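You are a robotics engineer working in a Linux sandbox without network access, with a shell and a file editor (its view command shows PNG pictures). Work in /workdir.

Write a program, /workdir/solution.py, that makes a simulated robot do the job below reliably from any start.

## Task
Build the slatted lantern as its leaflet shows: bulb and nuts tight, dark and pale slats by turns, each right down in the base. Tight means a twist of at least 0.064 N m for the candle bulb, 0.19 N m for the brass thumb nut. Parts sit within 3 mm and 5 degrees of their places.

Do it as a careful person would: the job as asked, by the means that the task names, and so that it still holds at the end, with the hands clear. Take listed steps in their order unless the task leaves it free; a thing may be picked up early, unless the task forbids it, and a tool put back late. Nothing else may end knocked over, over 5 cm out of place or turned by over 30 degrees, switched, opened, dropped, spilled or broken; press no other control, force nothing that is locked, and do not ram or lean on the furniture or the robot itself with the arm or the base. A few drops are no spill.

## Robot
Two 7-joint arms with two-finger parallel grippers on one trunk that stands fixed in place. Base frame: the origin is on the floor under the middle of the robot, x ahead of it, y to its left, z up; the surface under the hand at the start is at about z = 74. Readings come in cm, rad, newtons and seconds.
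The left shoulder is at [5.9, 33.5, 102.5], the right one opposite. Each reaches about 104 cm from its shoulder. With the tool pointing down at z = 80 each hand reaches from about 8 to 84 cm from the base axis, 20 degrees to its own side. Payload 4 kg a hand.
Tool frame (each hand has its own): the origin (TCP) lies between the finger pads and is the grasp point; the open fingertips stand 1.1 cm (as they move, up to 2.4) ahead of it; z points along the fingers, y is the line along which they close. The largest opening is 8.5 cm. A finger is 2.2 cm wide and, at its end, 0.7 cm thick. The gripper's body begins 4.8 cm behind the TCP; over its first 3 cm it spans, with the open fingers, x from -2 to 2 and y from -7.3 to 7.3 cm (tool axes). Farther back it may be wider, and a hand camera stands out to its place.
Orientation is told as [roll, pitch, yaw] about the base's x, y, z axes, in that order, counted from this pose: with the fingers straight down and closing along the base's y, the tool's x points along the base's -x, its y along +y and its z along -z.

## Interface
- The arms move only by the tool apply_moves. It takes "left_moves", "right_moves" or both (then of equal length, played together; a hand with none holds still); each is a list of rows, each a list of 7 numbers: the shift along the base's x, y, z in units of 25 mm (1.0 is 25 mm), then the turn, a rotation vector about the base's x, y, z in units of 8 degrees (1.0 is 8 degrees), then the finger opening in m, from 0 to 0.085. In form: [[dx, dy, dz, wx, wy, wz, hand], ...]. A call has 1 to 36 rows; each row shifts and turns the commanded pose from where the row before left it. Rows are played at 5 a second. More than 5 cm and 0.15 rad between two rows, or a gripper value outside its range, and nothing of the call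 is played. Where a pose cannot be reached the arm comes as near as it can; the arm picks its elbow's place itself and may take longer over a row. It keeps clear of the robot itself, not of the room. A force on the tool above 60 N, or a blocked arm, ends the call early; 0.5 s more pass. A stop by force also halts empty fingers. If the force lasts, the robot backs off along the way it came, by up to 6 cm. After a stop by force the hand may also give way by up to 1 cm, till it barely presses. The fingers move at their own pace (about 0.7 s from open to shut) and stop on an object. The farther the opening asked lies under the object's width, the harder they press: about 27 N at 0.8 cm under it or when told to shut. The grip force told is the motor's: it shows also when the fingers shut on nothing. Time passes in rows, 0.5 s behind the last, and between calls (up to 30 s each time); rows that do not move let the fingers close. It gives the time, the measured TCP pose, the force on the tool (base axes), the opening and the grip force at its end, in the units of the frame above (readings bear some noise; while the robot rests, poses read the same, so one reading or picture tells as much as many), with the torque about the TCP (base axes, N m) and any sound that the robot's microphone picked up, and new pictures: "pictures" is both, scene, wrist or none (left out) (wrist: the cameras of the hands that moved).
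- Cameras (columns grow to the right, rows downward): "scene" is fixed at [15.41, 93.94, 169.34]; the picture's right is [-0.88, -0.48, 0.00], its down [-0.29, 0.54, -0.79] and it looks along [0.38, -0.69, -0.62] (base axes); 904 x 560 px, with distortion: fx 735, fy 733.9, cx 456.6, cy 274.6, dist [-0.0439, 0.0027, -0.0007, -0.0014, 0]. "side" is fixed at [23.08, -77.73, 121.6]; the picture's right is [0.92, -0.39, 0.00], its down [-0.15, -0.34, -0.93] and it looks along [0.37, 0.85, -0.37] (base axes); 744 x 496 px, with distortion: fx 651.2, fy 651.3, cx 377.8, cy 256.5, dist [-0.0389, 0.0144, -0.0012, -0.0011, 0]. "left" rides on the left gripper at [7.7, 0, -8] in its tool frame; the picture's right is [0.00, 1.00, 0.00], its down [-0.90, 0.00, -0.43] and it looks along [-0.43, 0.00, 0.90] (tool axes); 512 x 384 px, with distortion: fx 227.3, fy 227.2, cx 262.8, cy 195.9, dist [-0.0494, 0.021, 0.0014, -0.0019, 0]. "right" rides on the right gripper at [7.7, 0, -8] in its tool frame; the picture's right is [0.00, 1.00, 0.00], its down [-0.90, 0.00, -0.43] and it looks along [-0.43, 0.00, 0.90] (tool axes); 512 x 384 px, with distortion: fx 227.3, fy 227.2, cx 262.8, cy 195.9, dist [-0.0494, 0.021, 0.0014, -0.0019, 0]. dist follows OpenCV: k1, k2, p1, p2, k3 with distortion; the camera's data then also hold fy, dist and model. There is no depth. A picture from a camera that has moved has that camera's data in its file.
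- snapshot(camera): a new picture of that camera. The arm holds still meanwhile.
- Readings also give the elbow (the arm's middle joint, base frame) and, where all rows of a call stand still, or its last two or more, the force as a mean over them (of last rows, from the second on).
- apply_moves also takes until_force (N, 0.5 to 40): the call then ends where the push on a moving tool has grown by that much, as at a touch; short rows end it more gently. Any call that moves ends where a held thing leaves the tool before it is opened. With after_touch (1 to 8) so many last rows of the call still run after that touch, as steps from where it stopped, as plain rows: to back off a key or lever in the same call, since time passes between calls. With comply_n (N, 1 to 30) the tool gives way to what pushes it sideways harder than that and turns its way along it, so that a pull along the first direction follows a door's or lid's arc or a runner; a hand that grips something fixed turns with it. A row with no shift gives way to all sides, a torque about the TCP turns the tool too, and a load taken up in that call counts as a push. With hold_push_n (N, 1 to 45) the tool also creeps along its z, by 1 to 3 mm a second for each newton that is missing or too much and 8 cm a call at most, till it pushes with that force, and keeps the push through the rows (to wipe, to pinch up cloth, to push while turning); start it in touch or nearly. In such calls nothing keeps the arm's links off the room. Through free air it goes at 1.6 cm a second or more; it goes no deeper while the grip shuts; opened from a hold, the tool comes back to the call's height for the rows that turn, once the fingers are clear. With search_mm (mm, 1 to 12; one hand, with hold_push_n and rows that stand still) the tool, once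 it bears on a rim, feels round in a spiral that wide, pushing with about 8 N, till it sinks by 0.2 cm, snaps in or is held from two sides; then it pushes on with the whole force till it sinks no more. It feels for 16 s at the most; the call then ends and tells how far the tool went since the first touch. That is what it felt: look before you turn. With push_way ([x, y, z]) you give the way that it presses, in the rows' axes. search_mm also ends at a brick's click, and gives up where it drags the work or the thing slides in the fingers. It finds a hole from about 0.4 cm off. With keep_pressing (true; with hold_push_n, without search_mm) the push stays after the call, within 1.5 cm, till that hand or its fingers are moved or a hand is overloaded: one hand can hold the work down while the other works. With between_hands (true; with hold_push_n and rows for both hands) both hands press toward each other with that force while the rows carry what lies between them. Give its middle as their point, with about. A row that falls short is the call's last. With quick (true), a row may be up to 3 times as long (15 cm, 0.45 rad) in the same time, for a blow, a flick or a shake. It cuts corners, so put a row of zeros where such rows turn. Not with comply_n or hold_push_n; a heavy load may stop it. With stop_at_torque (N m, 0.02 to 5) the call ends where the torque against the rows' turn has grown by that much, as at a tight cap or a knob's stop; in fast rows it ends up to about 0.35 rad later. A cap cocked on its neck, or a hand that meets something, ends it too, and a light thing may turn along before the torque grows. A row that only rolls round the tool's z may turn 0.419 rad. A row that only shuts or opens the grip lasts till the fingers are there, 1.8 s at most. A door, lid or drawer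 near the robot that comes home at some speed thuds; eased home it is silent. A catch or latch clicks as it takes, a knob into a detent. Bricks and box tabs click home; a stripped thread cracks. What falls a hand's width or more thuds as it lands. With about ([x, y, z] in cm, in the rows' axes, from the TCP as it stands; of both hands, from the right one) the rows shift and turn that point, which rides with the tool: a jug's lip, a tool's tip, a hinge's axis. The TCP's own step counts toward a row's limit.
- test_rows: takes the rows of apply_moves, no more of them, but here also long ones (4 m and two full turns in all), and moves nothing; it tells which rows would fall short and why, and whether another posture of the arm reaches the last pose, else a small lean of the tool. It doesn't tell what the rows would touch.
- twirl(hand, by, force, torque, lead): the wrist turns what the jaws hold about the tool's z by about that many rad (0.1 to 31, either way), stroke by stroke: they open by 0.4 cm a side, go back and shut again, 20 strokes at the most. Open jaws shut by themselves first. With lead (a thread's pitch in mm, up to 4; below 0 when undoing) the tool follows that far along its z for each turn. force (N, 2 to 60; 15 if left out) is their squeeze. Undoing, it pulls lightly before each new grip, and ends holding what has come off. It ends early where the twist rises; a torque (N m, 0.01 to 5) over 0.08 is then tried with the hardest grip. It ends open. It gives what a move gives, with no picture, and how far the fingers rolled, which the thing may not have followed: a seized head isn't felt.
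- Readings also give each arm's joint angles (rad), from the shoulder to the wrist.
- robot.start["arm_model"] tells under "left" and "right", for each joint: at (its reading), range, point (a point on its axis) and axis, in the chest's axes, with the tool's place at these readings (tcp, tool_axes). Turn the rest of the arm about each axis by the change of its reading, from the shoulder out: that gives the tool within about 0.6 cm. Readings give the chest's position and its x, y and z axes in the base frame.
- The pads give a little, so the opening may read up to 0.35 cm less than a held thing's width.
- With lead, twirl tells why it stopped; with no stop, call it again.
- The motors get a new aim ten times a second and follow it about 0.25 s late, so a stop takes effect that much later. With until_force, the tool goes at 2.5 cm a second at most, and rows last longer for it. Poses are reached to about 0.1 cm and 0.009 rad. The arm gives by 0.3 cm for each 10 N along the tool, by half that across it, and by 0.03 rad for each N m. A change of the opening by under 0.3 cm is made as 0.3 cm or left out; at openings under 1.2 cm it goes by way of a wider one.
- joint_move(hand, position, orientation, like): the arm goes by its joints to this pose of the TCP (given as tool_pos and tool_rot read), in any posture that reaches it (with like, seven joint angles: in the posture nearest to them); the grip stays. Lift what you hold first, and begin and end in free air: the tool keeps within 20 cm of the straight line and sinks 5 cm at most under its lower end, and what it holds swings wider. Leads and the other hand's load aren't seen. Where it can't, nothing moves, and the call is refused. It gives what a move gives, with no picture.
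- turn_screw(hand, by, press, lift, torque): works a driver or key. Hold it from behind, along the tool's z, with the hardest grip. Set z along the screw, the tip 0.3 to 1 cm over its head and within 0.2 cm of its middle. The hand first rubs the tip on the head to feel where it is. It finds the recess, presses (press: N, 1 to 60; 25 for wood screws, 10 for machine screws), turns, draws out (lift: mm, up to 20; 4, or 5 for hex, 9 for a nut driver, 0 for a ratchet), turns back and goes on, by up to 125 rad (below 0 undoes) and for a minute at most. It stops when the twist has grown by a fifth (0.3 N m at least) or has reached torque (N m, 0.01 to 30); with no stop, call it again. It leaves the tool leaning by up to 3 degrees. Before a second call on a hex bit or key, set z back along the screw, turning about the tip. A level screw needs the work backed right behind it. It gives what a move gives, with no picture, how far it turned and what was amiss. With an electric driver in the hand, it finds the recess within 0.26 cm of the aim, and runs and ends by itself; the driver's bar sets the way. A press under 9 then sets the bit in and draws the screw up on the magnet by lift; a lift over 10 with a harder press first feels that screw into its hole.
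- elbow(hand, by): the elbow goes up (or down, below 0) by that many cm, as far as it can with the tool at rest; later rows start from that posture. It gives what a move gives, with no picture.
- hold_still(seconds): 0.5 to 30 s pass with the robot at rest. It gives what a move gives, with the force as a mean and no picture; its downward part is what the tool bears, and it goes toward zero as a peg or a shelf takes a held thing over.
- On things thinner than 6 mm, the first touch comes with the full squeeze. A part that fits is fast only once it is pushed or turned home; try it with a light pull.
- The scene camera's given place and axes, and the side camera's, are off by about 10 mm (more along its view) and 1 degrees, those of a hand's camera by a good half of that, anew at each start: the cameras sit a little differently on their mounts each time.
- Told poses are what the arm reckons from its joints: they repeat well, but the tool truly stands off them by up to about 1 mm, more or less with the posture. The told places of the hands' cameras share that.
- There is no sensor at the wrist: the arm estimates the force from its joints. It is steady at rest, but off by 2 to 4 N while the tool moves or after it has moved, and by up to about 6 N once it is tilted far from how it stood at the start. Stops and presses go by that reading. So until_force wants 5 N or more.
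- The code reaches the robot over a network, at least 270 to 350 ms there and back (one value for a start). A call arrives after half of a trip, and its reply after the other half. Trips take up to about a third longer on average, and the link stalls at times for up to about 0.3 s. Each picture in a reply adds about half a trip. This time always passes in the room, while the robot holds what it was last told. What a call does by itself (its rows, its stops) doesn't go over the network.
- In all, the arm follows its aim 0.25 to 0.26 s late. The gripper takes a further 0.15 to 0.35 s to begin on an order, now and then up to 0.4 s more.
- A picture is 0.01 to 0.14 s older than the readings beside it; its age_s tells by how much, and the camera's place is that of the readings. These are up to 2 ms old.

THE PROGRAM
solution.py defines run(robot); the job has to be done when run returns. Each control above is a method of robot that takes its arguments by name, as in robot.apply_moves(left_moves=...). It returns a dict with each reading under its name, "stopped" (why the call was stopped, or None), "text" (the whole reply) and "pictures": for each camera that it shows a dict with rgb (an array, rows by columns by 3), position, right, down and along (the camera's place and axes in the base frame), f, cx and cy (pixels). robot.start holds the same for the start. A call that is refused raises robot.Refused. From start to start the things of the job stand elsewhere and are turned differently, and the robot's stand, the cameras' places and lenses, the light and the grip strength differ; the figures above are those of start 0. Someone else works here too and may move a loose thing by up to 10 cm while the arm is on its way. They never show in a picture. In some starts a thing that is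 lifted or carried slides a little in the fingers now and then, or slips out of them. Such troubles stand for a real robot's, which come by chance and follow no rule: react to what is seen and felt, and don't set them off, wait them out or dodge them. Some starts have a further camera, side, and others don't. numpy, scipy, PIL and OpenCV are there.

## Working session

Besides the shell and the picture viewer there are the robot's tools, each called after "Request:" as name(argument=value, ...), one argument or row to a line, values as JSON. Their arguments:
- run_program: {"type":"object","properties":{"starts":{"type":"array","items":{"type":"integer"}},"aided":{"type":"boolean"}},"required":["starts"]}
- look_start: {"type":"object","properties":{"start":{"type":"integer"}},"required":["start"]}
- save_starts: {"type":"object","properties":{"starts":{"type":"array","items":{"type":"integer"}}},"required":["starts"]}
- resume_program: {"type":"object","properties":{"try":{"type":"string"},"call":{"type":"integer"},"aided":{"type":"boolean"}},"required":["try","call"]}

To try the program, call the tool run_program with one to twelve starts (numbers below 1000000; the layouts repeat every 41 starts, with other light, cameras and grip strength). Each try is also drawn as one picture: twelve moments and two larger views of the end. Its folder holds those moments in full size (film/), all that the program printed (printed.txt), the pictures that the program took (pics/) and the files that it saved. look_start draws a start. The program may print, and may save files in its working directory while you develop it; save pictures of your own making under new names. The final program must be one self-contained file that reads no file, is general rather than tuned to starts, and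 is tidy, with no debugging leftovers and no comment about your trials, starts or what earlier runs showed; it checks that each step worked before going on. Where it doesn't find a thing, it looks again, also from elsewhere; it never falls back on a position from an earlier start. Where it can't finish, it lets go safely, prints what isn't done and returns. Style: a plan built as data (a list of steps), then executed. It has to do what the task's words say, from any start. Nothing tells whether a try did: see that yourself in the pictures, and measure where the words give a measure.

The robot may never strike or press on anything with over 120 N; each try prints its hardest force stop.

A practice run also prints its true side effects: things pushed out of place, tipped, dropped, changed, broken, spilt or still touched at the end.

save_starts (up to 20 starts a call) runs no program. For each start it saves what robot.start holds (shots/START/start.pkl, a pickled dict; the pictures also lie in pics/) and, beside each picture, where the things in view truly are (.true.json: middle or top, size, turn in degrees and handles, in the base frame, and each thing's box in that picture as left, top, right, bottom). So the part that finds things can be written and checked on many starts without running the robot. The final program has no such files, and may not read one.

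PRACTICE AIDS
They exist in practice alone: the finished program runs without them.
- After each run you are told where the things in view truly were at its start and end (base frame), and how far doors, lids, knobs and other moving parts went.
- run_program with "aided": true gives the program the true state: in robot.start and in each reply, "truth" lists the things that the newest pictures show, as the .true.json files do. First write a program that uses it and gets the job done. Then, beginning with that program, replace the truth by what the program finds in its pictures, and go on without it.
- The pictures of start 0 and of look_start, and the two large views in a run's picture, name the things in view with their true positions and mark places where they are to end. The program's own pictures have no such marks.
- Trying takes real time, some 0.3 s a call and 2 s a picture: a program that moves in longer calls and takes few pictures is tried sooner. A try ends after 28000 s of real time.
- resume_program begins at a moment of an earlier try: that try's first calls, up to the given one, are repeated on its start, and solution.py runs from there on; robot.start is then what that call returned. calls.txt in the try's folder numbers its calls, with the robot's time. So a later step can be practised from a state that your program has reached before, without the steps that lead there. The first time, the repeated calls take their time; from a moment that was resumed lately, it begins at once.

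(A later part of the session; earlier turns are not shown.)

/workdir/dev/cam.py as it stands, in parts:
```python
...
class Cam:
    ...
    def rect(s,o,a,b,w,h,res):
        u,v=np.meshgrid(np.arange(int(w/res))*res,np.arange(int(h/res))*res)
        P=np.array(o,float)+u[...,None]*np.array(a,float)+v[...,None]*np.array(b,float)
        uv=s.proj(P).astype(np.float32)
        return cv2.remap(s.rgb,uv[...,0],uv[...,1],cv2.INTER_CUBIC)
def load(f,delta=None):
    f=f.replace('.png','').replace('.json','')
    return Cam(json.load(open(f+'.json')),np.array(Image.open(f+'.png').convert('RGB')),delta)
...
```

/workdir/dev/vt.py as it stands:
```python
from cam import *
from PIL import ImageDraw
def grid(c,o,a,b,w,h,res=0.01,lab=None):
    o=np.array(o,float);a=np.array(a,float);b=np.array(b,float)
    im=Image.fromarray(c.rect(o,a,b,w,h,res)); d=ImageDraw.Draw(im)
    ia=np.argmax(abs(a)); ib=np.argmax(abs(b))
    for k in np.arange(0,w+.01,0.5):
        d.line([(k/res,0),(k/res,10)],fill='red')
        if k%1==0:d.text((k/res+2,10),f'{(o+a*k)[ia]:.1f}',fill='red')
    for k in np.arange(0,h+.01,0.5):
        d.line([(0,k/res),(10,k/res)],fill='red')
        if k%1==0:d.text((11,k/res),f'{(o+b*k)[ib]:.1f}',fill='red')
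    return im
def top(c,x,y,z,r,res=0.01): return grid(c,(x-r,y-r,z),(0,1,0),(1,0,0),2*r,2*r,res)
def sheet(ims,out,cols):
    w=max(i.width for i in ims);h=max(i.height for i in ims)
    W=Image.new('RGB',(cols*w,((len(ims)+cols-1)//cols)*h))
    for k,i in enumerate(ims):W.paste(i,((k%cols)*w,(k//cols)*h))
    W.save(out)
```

View /workdir/v/a.png

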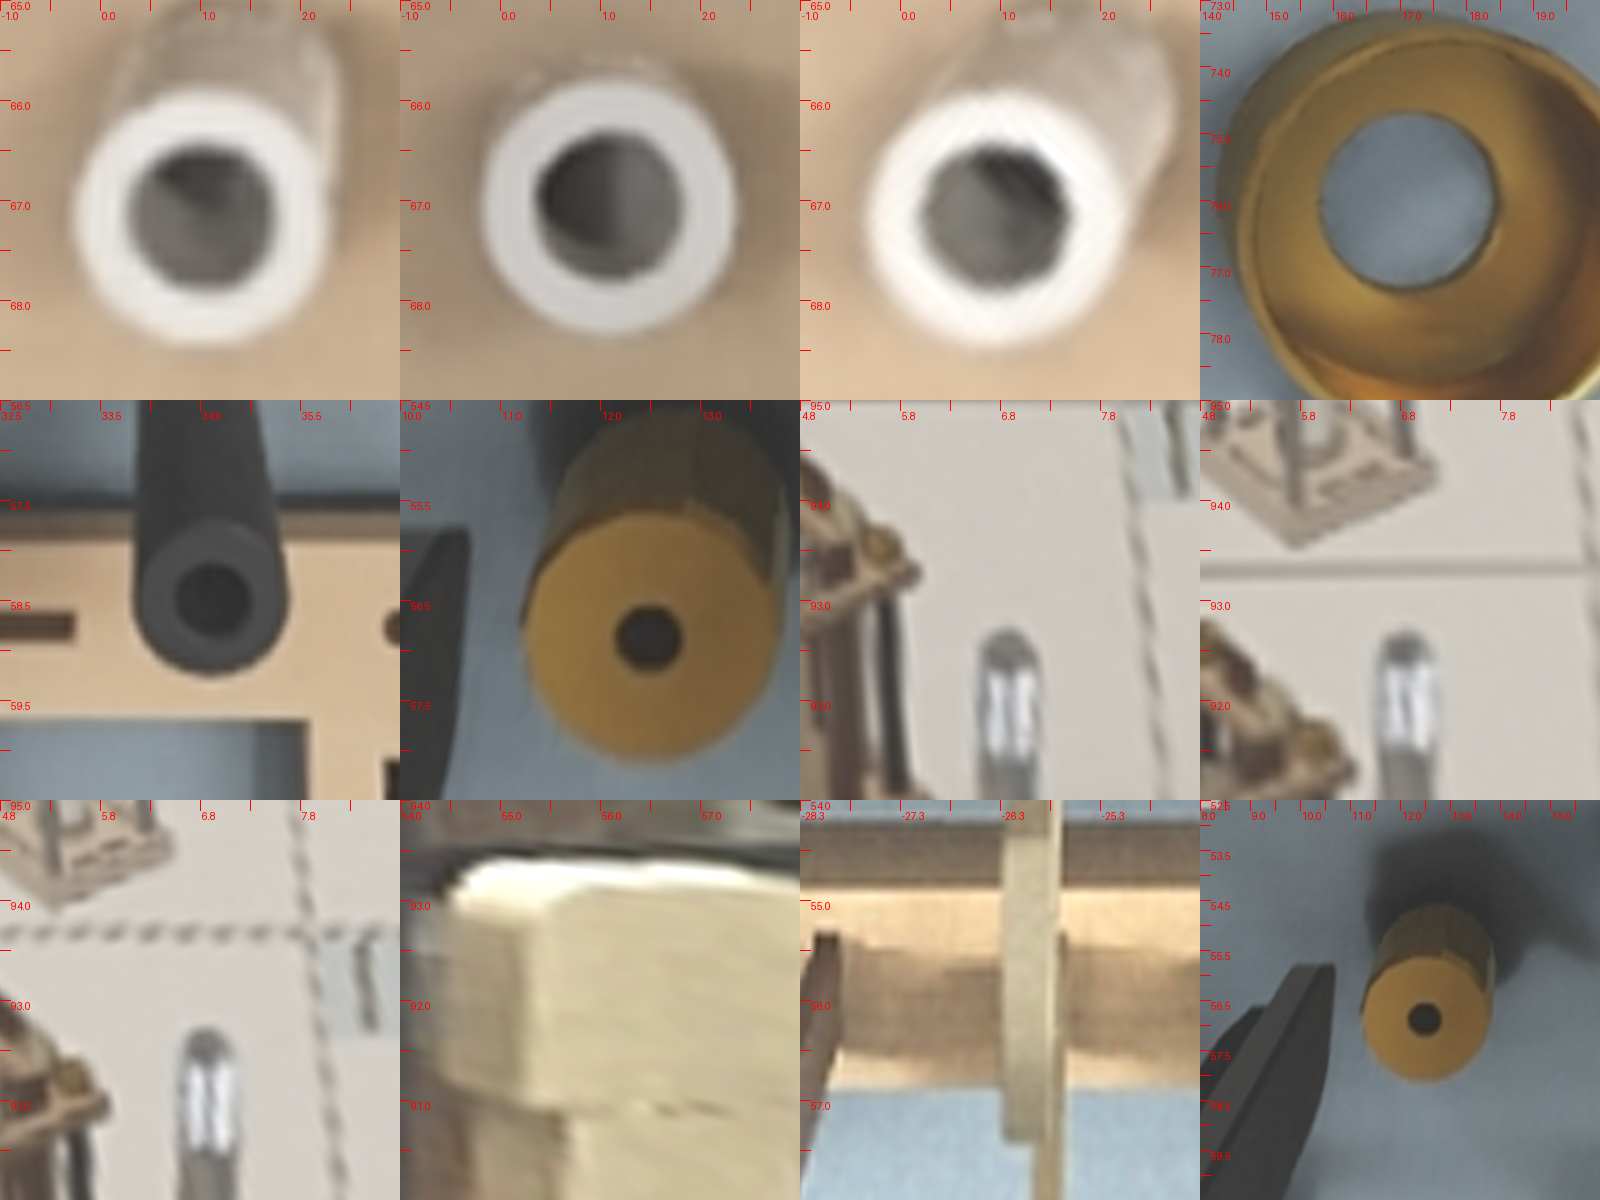

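```bash
cd /workdir/dev; python3 - <<'E'
from vt import *
P='../runs/004_start4/pics/'
ims=[]
for n,ax in ((78,(-1,0,0)),(84,(-1,0,0)),(90,(-1,0,0))):
    c=load(P+f'{n:03d}_side'); 
    if n==78: print(c.p)
    im=Image.fromarray(c.rect((45+12,25.07,95+24),(-1,0,0),(0,0,-1),24,28,0.04)); d=ImageDraw.Draw(im)
    for k in range(0,25,2):
        d.line([(k*25,0),(k*25,700)],fill=(255,0,0) if k==12 else (90,90,255)); d.text((k*25+2,2),str(k-12),fill='red')
    for k in range(0,29,2):
        d.line([(0,k*25),(600,k*25)],fill=(255,0,0) if k==24 else (90,90,255)); d.text((2,k*25+2),str(k-24),fill='red')
    ims.append(im)
sheet(ims,'../v/a.png',3)
E
```

```text
[ 29.59  84.22 116.1 ]
```

View /workdir/v/a.png

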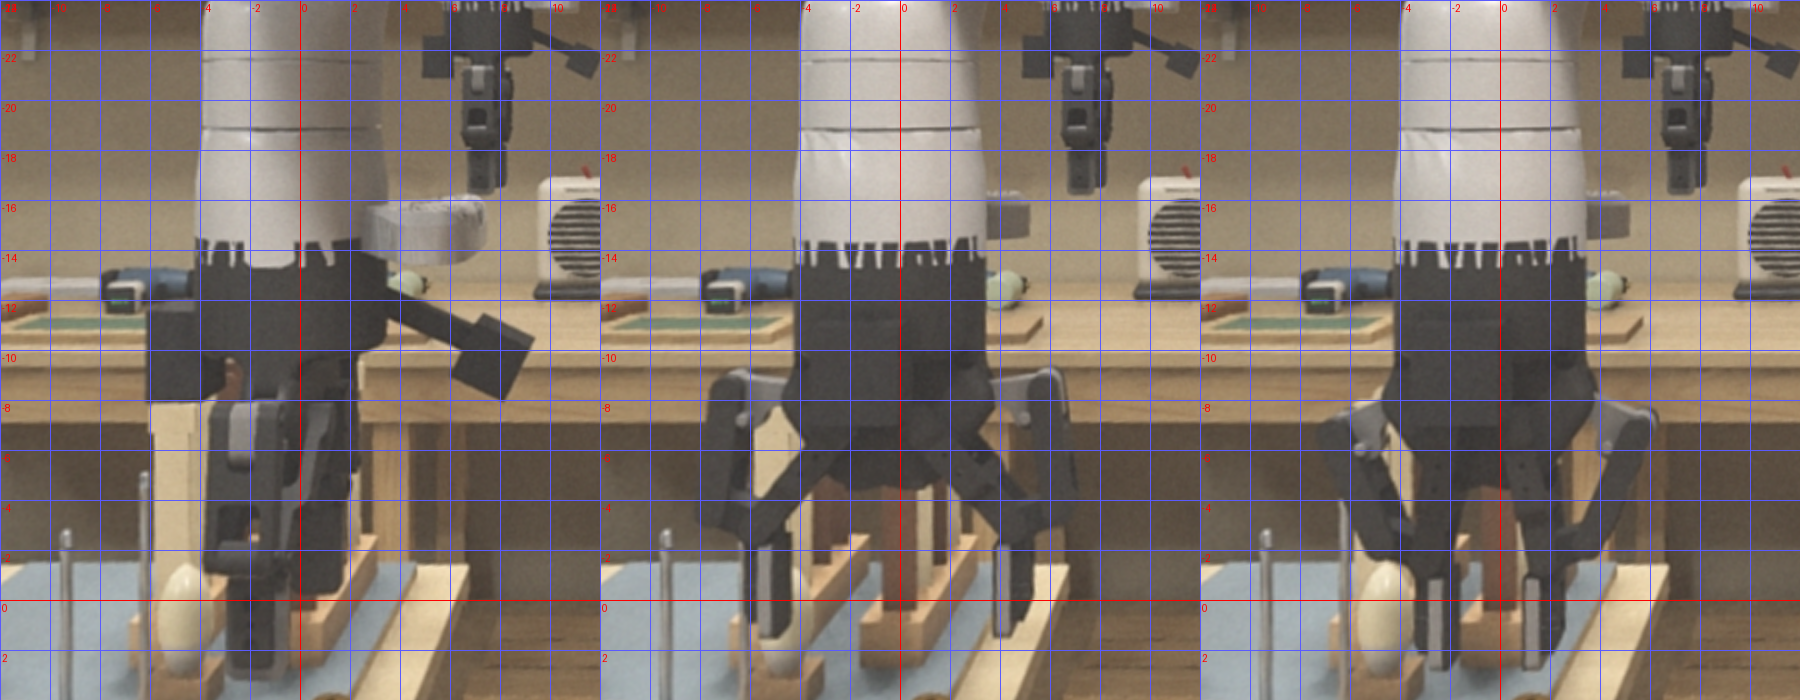

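```bash
mkdir -p /workdir/dev/src; cd /workdir/dev/src; cat > a_geom.py <<'E'
import math
from dataclasses import dataclass, field
from functools import lru_cache
from itertools import combinations, product

import cv2
import numpy as np
from scipy import ndimage
from scipy.optimize import least_squares
from scipy.spatial.transform import Rotation

# ----------------------------------------------------------------------------------------------
# Poses and solids. Lengths are in cm, angles in rad; a pose is a 4 x 4 matrix.
# ----------------------------------------------------------------------------------------------

DEG = math.pi / 180
X, Y, Z = np.eye(3)
DOWN = np.diag([-1.0, 1.0, -1.0])


class Trouble(Exception):
    """A step did not work out."""


def unit(v):
    v = np.asarray(v, float)
    return v / np.maximum(np.linalg.norm(v, axis=-1, keepdims=True), 1e-12)


def length(v):
    return float(np.linalg.norm(v))


def wrap(angle, period=2 * math.pi):
    return (angle + period / 2) % period - period / 2


def turn(vector):
    return cv2.Rodrigues(np.asarray(vector, float))[0]


def turn_vector(matrix):
    return Rotation.from_matrix(matrix).as_rotvec()


def turn_between(a, b):
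    """The smallest turn that takes direction a to direction b."""
    axis = np.cross(a, b)
    if length(axis) < 1e-9:
        return np.eye(3) if np.dot(a, b) > 0 else turn(math.pi * unit(np.cross(a, [0.3, 0.9, 0.1])))
    return turn(unit(axis) * math.atan2(length(axis), np.dot(a, b)))


def angle_between(a, b):
    return math.atan2(length(np.cross(a, b)), np.dot(a, b))


def pose(position=(0, 0, 0), axes=None):
    result = np.eye(4)
    result[:3, 3] = position
    if axes is not None:
        result[:3, :3] = axes
    return result


def inverse(p):
    return pose(-p[:3, :3].T @ p[:3, 3], p[:3, :3].T)


def carry(p, points):
    return np.asarray(points, float) @ p[:3, :3].T + p[:3, 3]


def shifted(p, shift):
    return pose(shift) @ p


def turned(p, vector, about):
    return pose(about, turn(vector)) @ pose(-np.asarray(about)) @ p


def gap_between(a, b):
    """Distance and angle between two poses."""
    return length(a[:3, 3] - b[:3, 3]), length(turn_vector(a[:3, :3] @ b[:3, :3].T))


def heading(p):
    return math.atan2(p[1, 0], p[0, 0])


def tilt(p):
    return angle_between(p[:3, 2], Z)


def facing(yaw, lean):
    """Tool axes with the fingers leaning from straight down toward yaw; the camera trails."""
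    return turn(yaw * Z) @ turn(-lean * Y) @ DOWN


@dataclass
class Solid:
    """A box, a cylinder along z or an ellipsoid, by its middle pose and its half sizes."""
    form: str
    place: np.ndarray
    half: np.ndarray

    def at(self, p):
        return Solid(self.form, p @ self.place, self.half)

    def distance(self, points):
        local = (points - self.place[:3, 3]) @ self.place[:3, :3]
        if self.form == "egg":
            size = np.linalg.norm(local / self.half, axis=-1)
            return size * (size - 1) / np.maximum(np.linalg.norm(local / self.half ** 2, axis=-1), 1e-9)
        if self.form == "box":
            out = np.abs(local) - self.half
        else:
            out = np.stack([np.hypot(local[..., 0], local[..., 1]) - self.half[0],
                            np.abs(local[..., 2]) - self.half[2]], -1)
        return np.linalg.norm(np.maximum(out, 0), axis=-1) + np.minimum(out.max(-1), 0)

    def extent(self):
        reach = np.abs(self.place[:3, :3]) @ self.half
        return self.place[:3, 3] - reach, self.place[:3, 3] + reach

    def skin(self, spacing):
        """Points spread over the surface."""
        ticks = [np.linspace(-h, h, max(2, math.ceil(2 * h / spacing) + 1)) for h in self.half]
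        if self.form == "box":
            grid = np.stack(np.meshgrid(*ticks), -1).reshape(-1, 3)
            return carry(self.place, grid[(np.abs(grid) >= self.half - 1e-9).any(1)])
        count = max(8, math.ceil(2 * math.pi * self.half[0] / spacing))
        angle, z = np.meshgrid(np.arange(count) * 2 * math.pi / count, ticks[2])
        radius = self.half[0] * (np.sqrt(np.maximum(1 - (z / self.half[2]) ** 2, 0)) if self.form == "egg" else 1)
        return carry(self.place, np.stack([radius * np.cos(angle), radius * np.sin(angle), z], -1).reshape(-1, 3))

    def blocks(self, eye, points, slack=0.08):
        """Which of the sight lines from the eye to the points pass through this solid."""
        half = np.maximum(self.half - slack, 0.02)
        start = (eye - self.place[:3, 3]) @ self.place[:3, :3] / half
        way = (points - eye) @ self.place[:3, :3] / half
        enter, leave = np.zeros(len(points)), np.ones(len(points))
        round_axes = {"box": 0, "rod": 2, "egg": 3}[self.form]
        if round_axes:
            s, w = start[:round_axes], way[:, :round_axes]
            a, b = np.maximum((w * w).sum(1), 1e-12), w @ s
            root = np.sqrt(np.maximum(b * b - a * (s @ s - 1), 0))
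            enter, leave = np.maximum(enter, (-b - root) / a), np.minimum(leave, (-b + root) / a)
        for k in range(round_axes, 3):
            w = np.where(np.abs(way[:, k]) < 1e-9, 1e-9, way[:, k])
            near, far = (-1 - start[k]) / w, (1 - start[k]) / w
            enter, leave = np.maximum(enter, np.minimum(near, far)), np.minimum(leave, np.maximum(near, far))
        return leave > enter


def box(x, y, z):
    """A box between two bounds along each axis."""
    bounds = np.array([x, y, z], float)
    return Solid("box", pose(bounds.mean(1)), np.abs(bounds[:, 1] - bounds[:, 0]) / 2)


def rod(radius, low, high, x=0.0, y=0.0, form="rod"):
    return Solid(form, pose((x, y, (low + high) / 2)), np.array([radius, radius, (high - low) / 2]))


def bar(a, b, half_x, half_y, form="box"):
    """A box or cylinder that runs from point a to point b."""
    a, b = np.asarray(a, float), np.asarray(b, float)
    return Solid(form, pose((a + b) / 2, turn_between(Z, unit(b - a))), np.array([half_x, half_y, length(b - a) / 2]))


def clearance(points, margins, solids, cap=1.5):
    """The least room, beyond their margins, between some points and some solids."""
    points = points.reshape(-1, 3)
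    margins = np.resize(margins, len(points))
    reach = cap + margins.max()
    low, high = points.min(0) - reach, points.max(0) + reach
    least = cap
    for solid in solids:
        a, b = solid.extent()
        if (a > high).any() or (b < low).any():
            continue
        near = ((points > a - reach) & (points < b + reach)).all(1)
        if near.any():
            least = min(least, (solid.distance(points[near]) - margins[near]).min())
    return least

E
cat > b_arm.py <<'E'

# ----------------------------------------------------------------------------------------------
# The hand's shape, the arm's reach and its moves
# ----------------------------------------------------------------------------------------------

WIDEST = 8.5
FAR_REACH, NEAR_REACH = 72.6, 27.0          # shoulder to wrist
ROLL_RANGE = (-2.85, 3.3)                   # the last joint; the elbow swings out for the upper end
CAMERA_MOUNT = pose((7.7, 0, -8), np.array([[0, -0.9026, -0.4306], [1, 0, 0], [0, -0.4306, 0.9026]]))


def fingertip(opening):
    """How far the fingertips stand ahead of the TCP."""
    return 1.1 + 0.93 * (math.sqrt(5.715 ** 2 - (opening / 2 - 0.49) ** 2) - 4.3)


@lru_cache(None)
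def hand_solids(opening):
    """The hand in its tool frame, as pairs of a solid and the room to keep round it."""
    tip, half = fingertip(opening), opening / 2
    knuckle = 5.2 + 0.16 * opening, -6.3 - 0.27 * opening
    solids = []
    for s in (-1, 1):
        joint = (0, s * (half + 1.9), tip - 4.5)
        solids += [(box((-1.1, 1.1), (s * half, s * (half + 0.75)), (tip - 3.8, tip)), 0.08),
                   (box((-0.75, 0.75), (s * (half + 0.7), s * (half + 1.3)), (tip - 4.2, tip - 1.6)), 0.15),
                   (box((-1.9, 1.9), (s * (half + 0.1), s * (half + 1.6)), (tip - 5.3, tip - 3.9)), 0.25),
                   (box((-1.4, 1.4), (s * (half + 1.6), s * (half + 2.9)), (tip - 5.6, tip - 3.9)), 0.25),
                   (bar(joint, (0, s * knuckle[0], knuckle[1] - 0.6), 1.4, 0.7), 0.3),
                   (bar((0, s * (half + 0.8), tip - 4.8), (0, s * 1.3, -7.6), 1.9, 0.6), 0.3)]
    solids += [(box((-2, 2), (-4.2, 4.2), (-10, -6.5)), 0.4),
               (box((-2, 2), (-2, 2), (-6.5, -4.8)), 0.3),
               (rod(3.9, -22, -9.7), 0.4),
               (rod(4.7, -35, -22), 0.8),
               (box((-5.8, -2), (-1.7, 1.7), (-11.8, -8)), 0.4),
               (box((3.5, 7.4), (-4.6, 4.6), (-16.3, -13.4)), 0.5),
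               (bar((3.6, 0, -12.1), (7.2, 0, -10.2), 0.6, 0.6), 0.5),
               (bar((7.65, 0, -8.3), (8.75, 0, -10.9), 1.3, 1.4), 0.6)]
    return solids


@lru_cache(None)
def hand_skin(opening):
    """Points on the hand, and the room that each is to keep."""
    skins = [(solid.skin(0.75 if room < 0.2 else 1.0 if room < 0.7 else 1.8), room)
             for solid, room in hand_solids(opening)]
    return np.vstack([s for s, _ in skins]), np.concatenate([np.full(len(s), room) for s, room in skins])


def swing_and_yaw(axes):
    """Splits tool axes into a yaw about the vertical and the level turn that follows it."""
    swing = turn_between(-Z, axes[:, 2])
    return turn_vector(swing), heading(swing.T @ axes @ DOWN)


def line(a, b, step=2.0, turn_step=0.1):
    """Poses on the straight way from a to b, without a."""
    distance, angle = gap_between(a, b)
    count = max(1, math.ceil(max(distance / step, angle / turn_step)))
    vector = turn_vector(b[:3, :3] @ a[:3, :3].T)
    return [pose(a[:3, 3] + t * (b[:3, 3] - a[:3, 3]), turn(t * vector) @ a[:3, :3])
            for t in np.arange(1, count + 1) / count]


class Arm:
    """One arm: what it can reach, what it was last told, and its moves."""

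    def __init__(self, robot, side):
        self.robot, self.side = robot, side
        self.sign = 1 if side == "left" else -1
        model = robot.start["arm_model"][side]
        points = np.array(model["point"]) + robot.start["chest position"]
        tcp = np.array(model["tcp"]) + robot.start["chest position"]
        self.shoulder = points[1]
        self.links = length(points[3] - points[1]), length(points[5] - points[3]), length(tcp - points[5])
        self.read(robot.start)
        self.aim = self.tool.copy()
        self.grip = WIDEST
        self.held = None
        self.lens_error = np.zeros(6)
        self.flange = np.eye(3)
        self.flange = self.joint_axes(self.joints).T @ self.mirror(self.tool[:3, :3])

    def read(self, reply):
        def value(name):
            return np.array(reply[f"{self.side}_{name}"], float)
        self.reply = reply
        self.tool = pose(value("tool_pos"), Rotation.from_euler("xyz", value("tool_rot")).as_matrix() @ DOWN)
        self.force, self.torque = value("contact_force"), value("torque")
        self.opening, self.squeeze = float(value("opening")), float(value("finger_force"))
        self.joints, self.elbow = value("joint angles"), value("elbow")

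    # Reach

    def mirror(self, axes):
        flip = np.diag([1.0, self.sign, 1.0])
        return flip @ axes @ flip

    @staticmethod
    def joint_axes(joints):
        axes = np.eye(3)
        for angle, axis in zip(joints, (-Z, Y, Z, Y, Z, Y, Z)):
            axes = axes @ turn(angle * axis)
        return axes

    def wrist(self, tool):
        return tool[:3, 3] - self.links[2] * tool[:3, 2]

    def stretch(self, tool):
        return length(self.wrist(tool) - self.shoulder)

    def elbow_for(self, tool, swivel=0.5):
        """Where the elbow is when it is swung outward from its highest place by the swivel."""
        upper, fore, _ = self.links
        span = min(max(self.stretch(tool), 12.0), upper + fore - 0.01)
        along = unit(self.wrist(tool) - self.shoulder)
        out = unit(np.cross(Z, along))
        foot = (upper ** 2 - fore ** 2 + span ** 2) / (2 * span)
        away = math.cos(swivel) * np.cross(along, out) + math.sin(swivel) * self.sign * out
        return self.shoulder + foot * along + math.sqrt(upper ** 2 - foot ** 2) * away

    def wrist_joints(self, tool):
        """The bend of the wrist and the roll of the last joint in the usual posture."""
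        flip = np.array([1.0, self.sign, 1.0])
        fore = unit(self.wrist(tool) - self.elbow_for(tool)) * flip
        local = (self.mirror(tool[:3, :3]) @ self.flange.T).T @ fore
        roll = math.atan2(local[1], -local[0])
        return math.acos(np.clip(local[2], -1, 1)), (roll - ROLL_RANGE[1]) % (2 * math.pi) + ROLL_RANGE[1] - 2 * math.pi

    def strain(self, tool):
        """0 for an easy pose, rising to 1 at the limit of what the arm can do."""
        stretch = self.stretch(tool)
        bend, roll = self.wrist_joints(tool)
        return max(0.0, (stretch - FAR_REACH) / 4 + 1, (NEAR_REACH - stretch) / 6 + 1, (bend - 1.65) / 0.3,
                   (0.7 - bend) / 0.4, (roll - ROLL_RANGE[1]) / 0.5 + 1, (ROLL_RANGE[0] - roll) / 0.3 + 1)

    def within_reach(self, tool):
        """The pose, leaned toward the shoulder about its TCP as far as the reach demands."""
        inward = self.shoulder - tool[:3, 3]
        for _ in range(60):
            if self.stretch(tool) <= FAR_REACH and self.wrist_joints(tool)[0] < 1.92:
                break
            tool = turned(tool, DEG * unit(np.cross(-tool[:3, 2], inward)), tool[:3, 3])
        return tool

    def sweep(self, a, b):
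        """Poses from a to b that roll the hand the way round that its last joint allows."""
        (swing_a, yaw_a), (swing_b, yaw_b) = swing_and_yaw(a[:3, :3]), swing_and_yaw(b[:3, :3])
        for extra in (0, 2 * math.pi, -2 * math.pi):
            yaw = wrap(yaw_b - yaw_a) + extra
            count = max(1, math.ceil(max(length(b[:3, 3] - a[:3, 3]) / 3, (abs(yaw) + length(swing_b - swing_a)) / 0.13)))
            path = [self.within_reach(pose(a[:3, 3] + t * (b[:3, 3] - a[:3, 3]),
                                           turn(swing_a + t * (swing_b - swing_a)) @ facing(yaw_a + t * yaw, 0)))
                    for t in np.arange(1, count + 1) / count]
            rolls = [self.wrist_joints(p)[1] for p in [a] + path]
            if abs(np.unwrap(rolls)[-1] - rolls[-1]) < 1 and np.unwrap(rolls).max() < ROLL_RANGE[1] + 0.15:
                return path
        return None

    def solids(self, tool=None):
        """The hand and the forearm where they stand."""
        elbow = self.elbow if tool is None else self.elbow_for(tool)
        tool = self.tool if tool is None else tool
        hand = [solid.at(tool) for solid, _ in hand_solids(round(self.opening, 1))]
        return hand + [bar(self.wrist(tool), elbow, 5, 5, "rod")]

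    # Moves

    def rows(self, path):
        rows, last = [], self.aim
        for goal in path:
            for p in line(last, goal, 4.8, 0.145):
                rows.append([*((p[:3, 3] - last[:3, 3]) / 2.5), *(turn_vector(p[:3, :3] @ last[:3, :3].T) / (8 * DEG)),
                             self.grip / 100])
                last = p
        return [[float(v) for v in row] for row in rows]

    def follow(self, path, rest=0, **options):
        """Plays a path; tells why it ended early, or None."""
        rows = self.rows(path) + [[0.0] * 6 + [self.grip / 100]] * rest
        size = math.ceil(len(rows) / math.ceil(len(rows) / 36))
        for first in range(0, len(rows), size):
            self.read(self.robot.apply_moves(**{f"{self.side}_moves": rows[first:first + size]}, **options))
            if self.reply["stopped"]:
                break
        goal = path[-1] if path else self.aim
        distance, angle = gap_between(self.tool, goal)
        missed = "fell short" if distance > 0.4 or angle > 0.03 else None
        self.aim = self.tool.copy() if self.reply["stopped"] or missed else goal.copy()
        return self.reply["stopped"] or missed

    def nudge(self, goal, step=2.0, **options):
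        """A short straight move by which the measured pose is to get to the goal."""
        return self.follow(line(self.aim, goal @ inverse(self.tool) @ self.aim, step), **options)

    def set_grip(self, opening):
        self.grip = min(max(opening, 0.0), WIDEST)
        self.follow([], rest=1)

E
cd ..; cat > t1.py <<'E'
import pickle,sys
exec(open('src/a_geom.py').read()); exec(open('src/b_arm.py').read())
class R: start=pickle.load(open('../shots/4/start.pkl','rb'))
L=Arm(R,'left');Rr=Arm(R,'right')
print(L.links,L.shoulder,L.flange.round(2),Rr.flange.round(2))
for A in (L,Rr): print(A.joints,A.wrist_joints(A.tool),A.elbow,A.elbow_for(A.tool))
for p,y,l in [((64,4,98),0,0),((62,8,98),45,0),((62,8,98),90,0),((62,2,98),-45,0),((74,12,98),0,30),((56,15,78),0,10)]:
    T=pose(p,facing(y*DEG,l*DEG)); print(p,y,l,L.stretch(T),L.wrist_joints(T),L.strain(T))
for p,y,l in [((60,-5,98),0,0),((60,-10,98),-90,0),((60,-5.4,98),55,0)]:
    T=pose(p,facing(y*DEG,l*DEG)); print(p,y,l,Rr.stretch(T),Rr.wrist_joints(T),Rr.strain(T))
print(len(hand_skin(8.5)[0]))
E
python3 t1.py
```

```text
(42.0747549012469, 31.444322221984688, 30.95000323101759) [  5.98  33.55 102.47] [[-1.  0. -0.]
 [-0. -1. -0.]
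 [-0. -0.  1.]] [[-1.  0.  0.]
 [-0. -1. -0.]
 [ 0. -0.  1.]]
[-0.04   0.531 -0.651  1.351  0.319  1.363  2.532] (1.4013520047542696, 2.42627611354526) [ 26.89  34.49 139.  ] [ 28.42242564  36.63338904 137.92582101]
[-0.162  0.332 -0.822  1.482  0.243  1.433  2.477] (1.4804966479848187, 2.3239809220197785) [ 18.99 -35.92 142.41] [ 21.63866937 -38.96773181 141.11779396]
(64, 4, 98) 0 0 70.29020892780659 (1.6487931967123408, 2.506165514711668) 0.4225522319516486
(62, 8, 98) 45 0 67.02412603767917 (1.5354464022648893, 1.6979528462463938) 0.0
(62, 8, 98) 90 0 67.02412603767917 (1.5363348910630656, 0.9125465107750346) 0.0
(62, 2, 98) -45 0 69.53296679356276 (1.6183456781816707, 3.23219298784333) 0.8643859756866608
(74, 12, 98) 0 30 61.02592963783062 (0.9532458941040778, 2.251154841249434) 0.0
(56, 15, 78) 0 10 48.71805406614054 (0.7368928842773889, 1.9988583270123819) 0.0
(60, -5, 98) 0 0 66.63565442038093 (1.5261259457951022, 2.419495691981197) 0.0
(60, -10, 98) -90 0 64.65377359468226 (1.4715990303778506, 0.8923968742377202) 0.0
(60, -5.4, 98) 55 0 66.46543793606142 (1.5222460070753123, -2.900884885761344) 1.1696162858711459
1769
```

```bash
cd /workdir/dev; python3 - <<'E'
from vt import *
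dl=np.load('d4_left.npy'); dr=np.load('d4_right.npy')
P='../runs/004_start4/pics/'; Q='../runs/003_start4/pics/'
def L(n,P=P): return load(P+f'{n:03d}_left',dl)
def Rr(n,P=P): return load(P+f'{n:03d}_right',dr)
def g(c,x0,y0,w,h,z,res):
    im=Image.fromarray(c.rect((x0,y0,z),(0,1,0),(1,0,0),w,h,res)); d=ImageDraw.Draw(im)
    for k in range(0,int(w)+1,2):
        d.line([(k/res,0),(k/res,10)],fill='red'); d.text((k/res+1,10),str(y0+k),fill='red')
    for k in range(0,int(h)+1,2):
        d.line([(0,k/res),(10,k/res)],fill='red'); d.text((11,k/res),str(x0+k),fill='red')
    return im
a=g(Rr(72,Q),44,-48,44,44,75.2,0.07); b=g(Rr(72,Q),44,-48,44,44,78.2,0.07); c=g(L(45,Q),44,6,44,44,75.2,0.07)
d=g(L(20,Q),70,-20,44,44,74.3,0.07); e=g(Rr(77,Q),54,-22,16,16,77.2,0.0255)
c0=load('../runs/004_start4/pics/000_side'); 
f=grid(c0,(104,20,106),(-1,0,0),(0,0,-1),34,34,0.055)
sheet([a,b,c,d,e,f],'../v/a.png',3)
E
```

```text
(no output)
```

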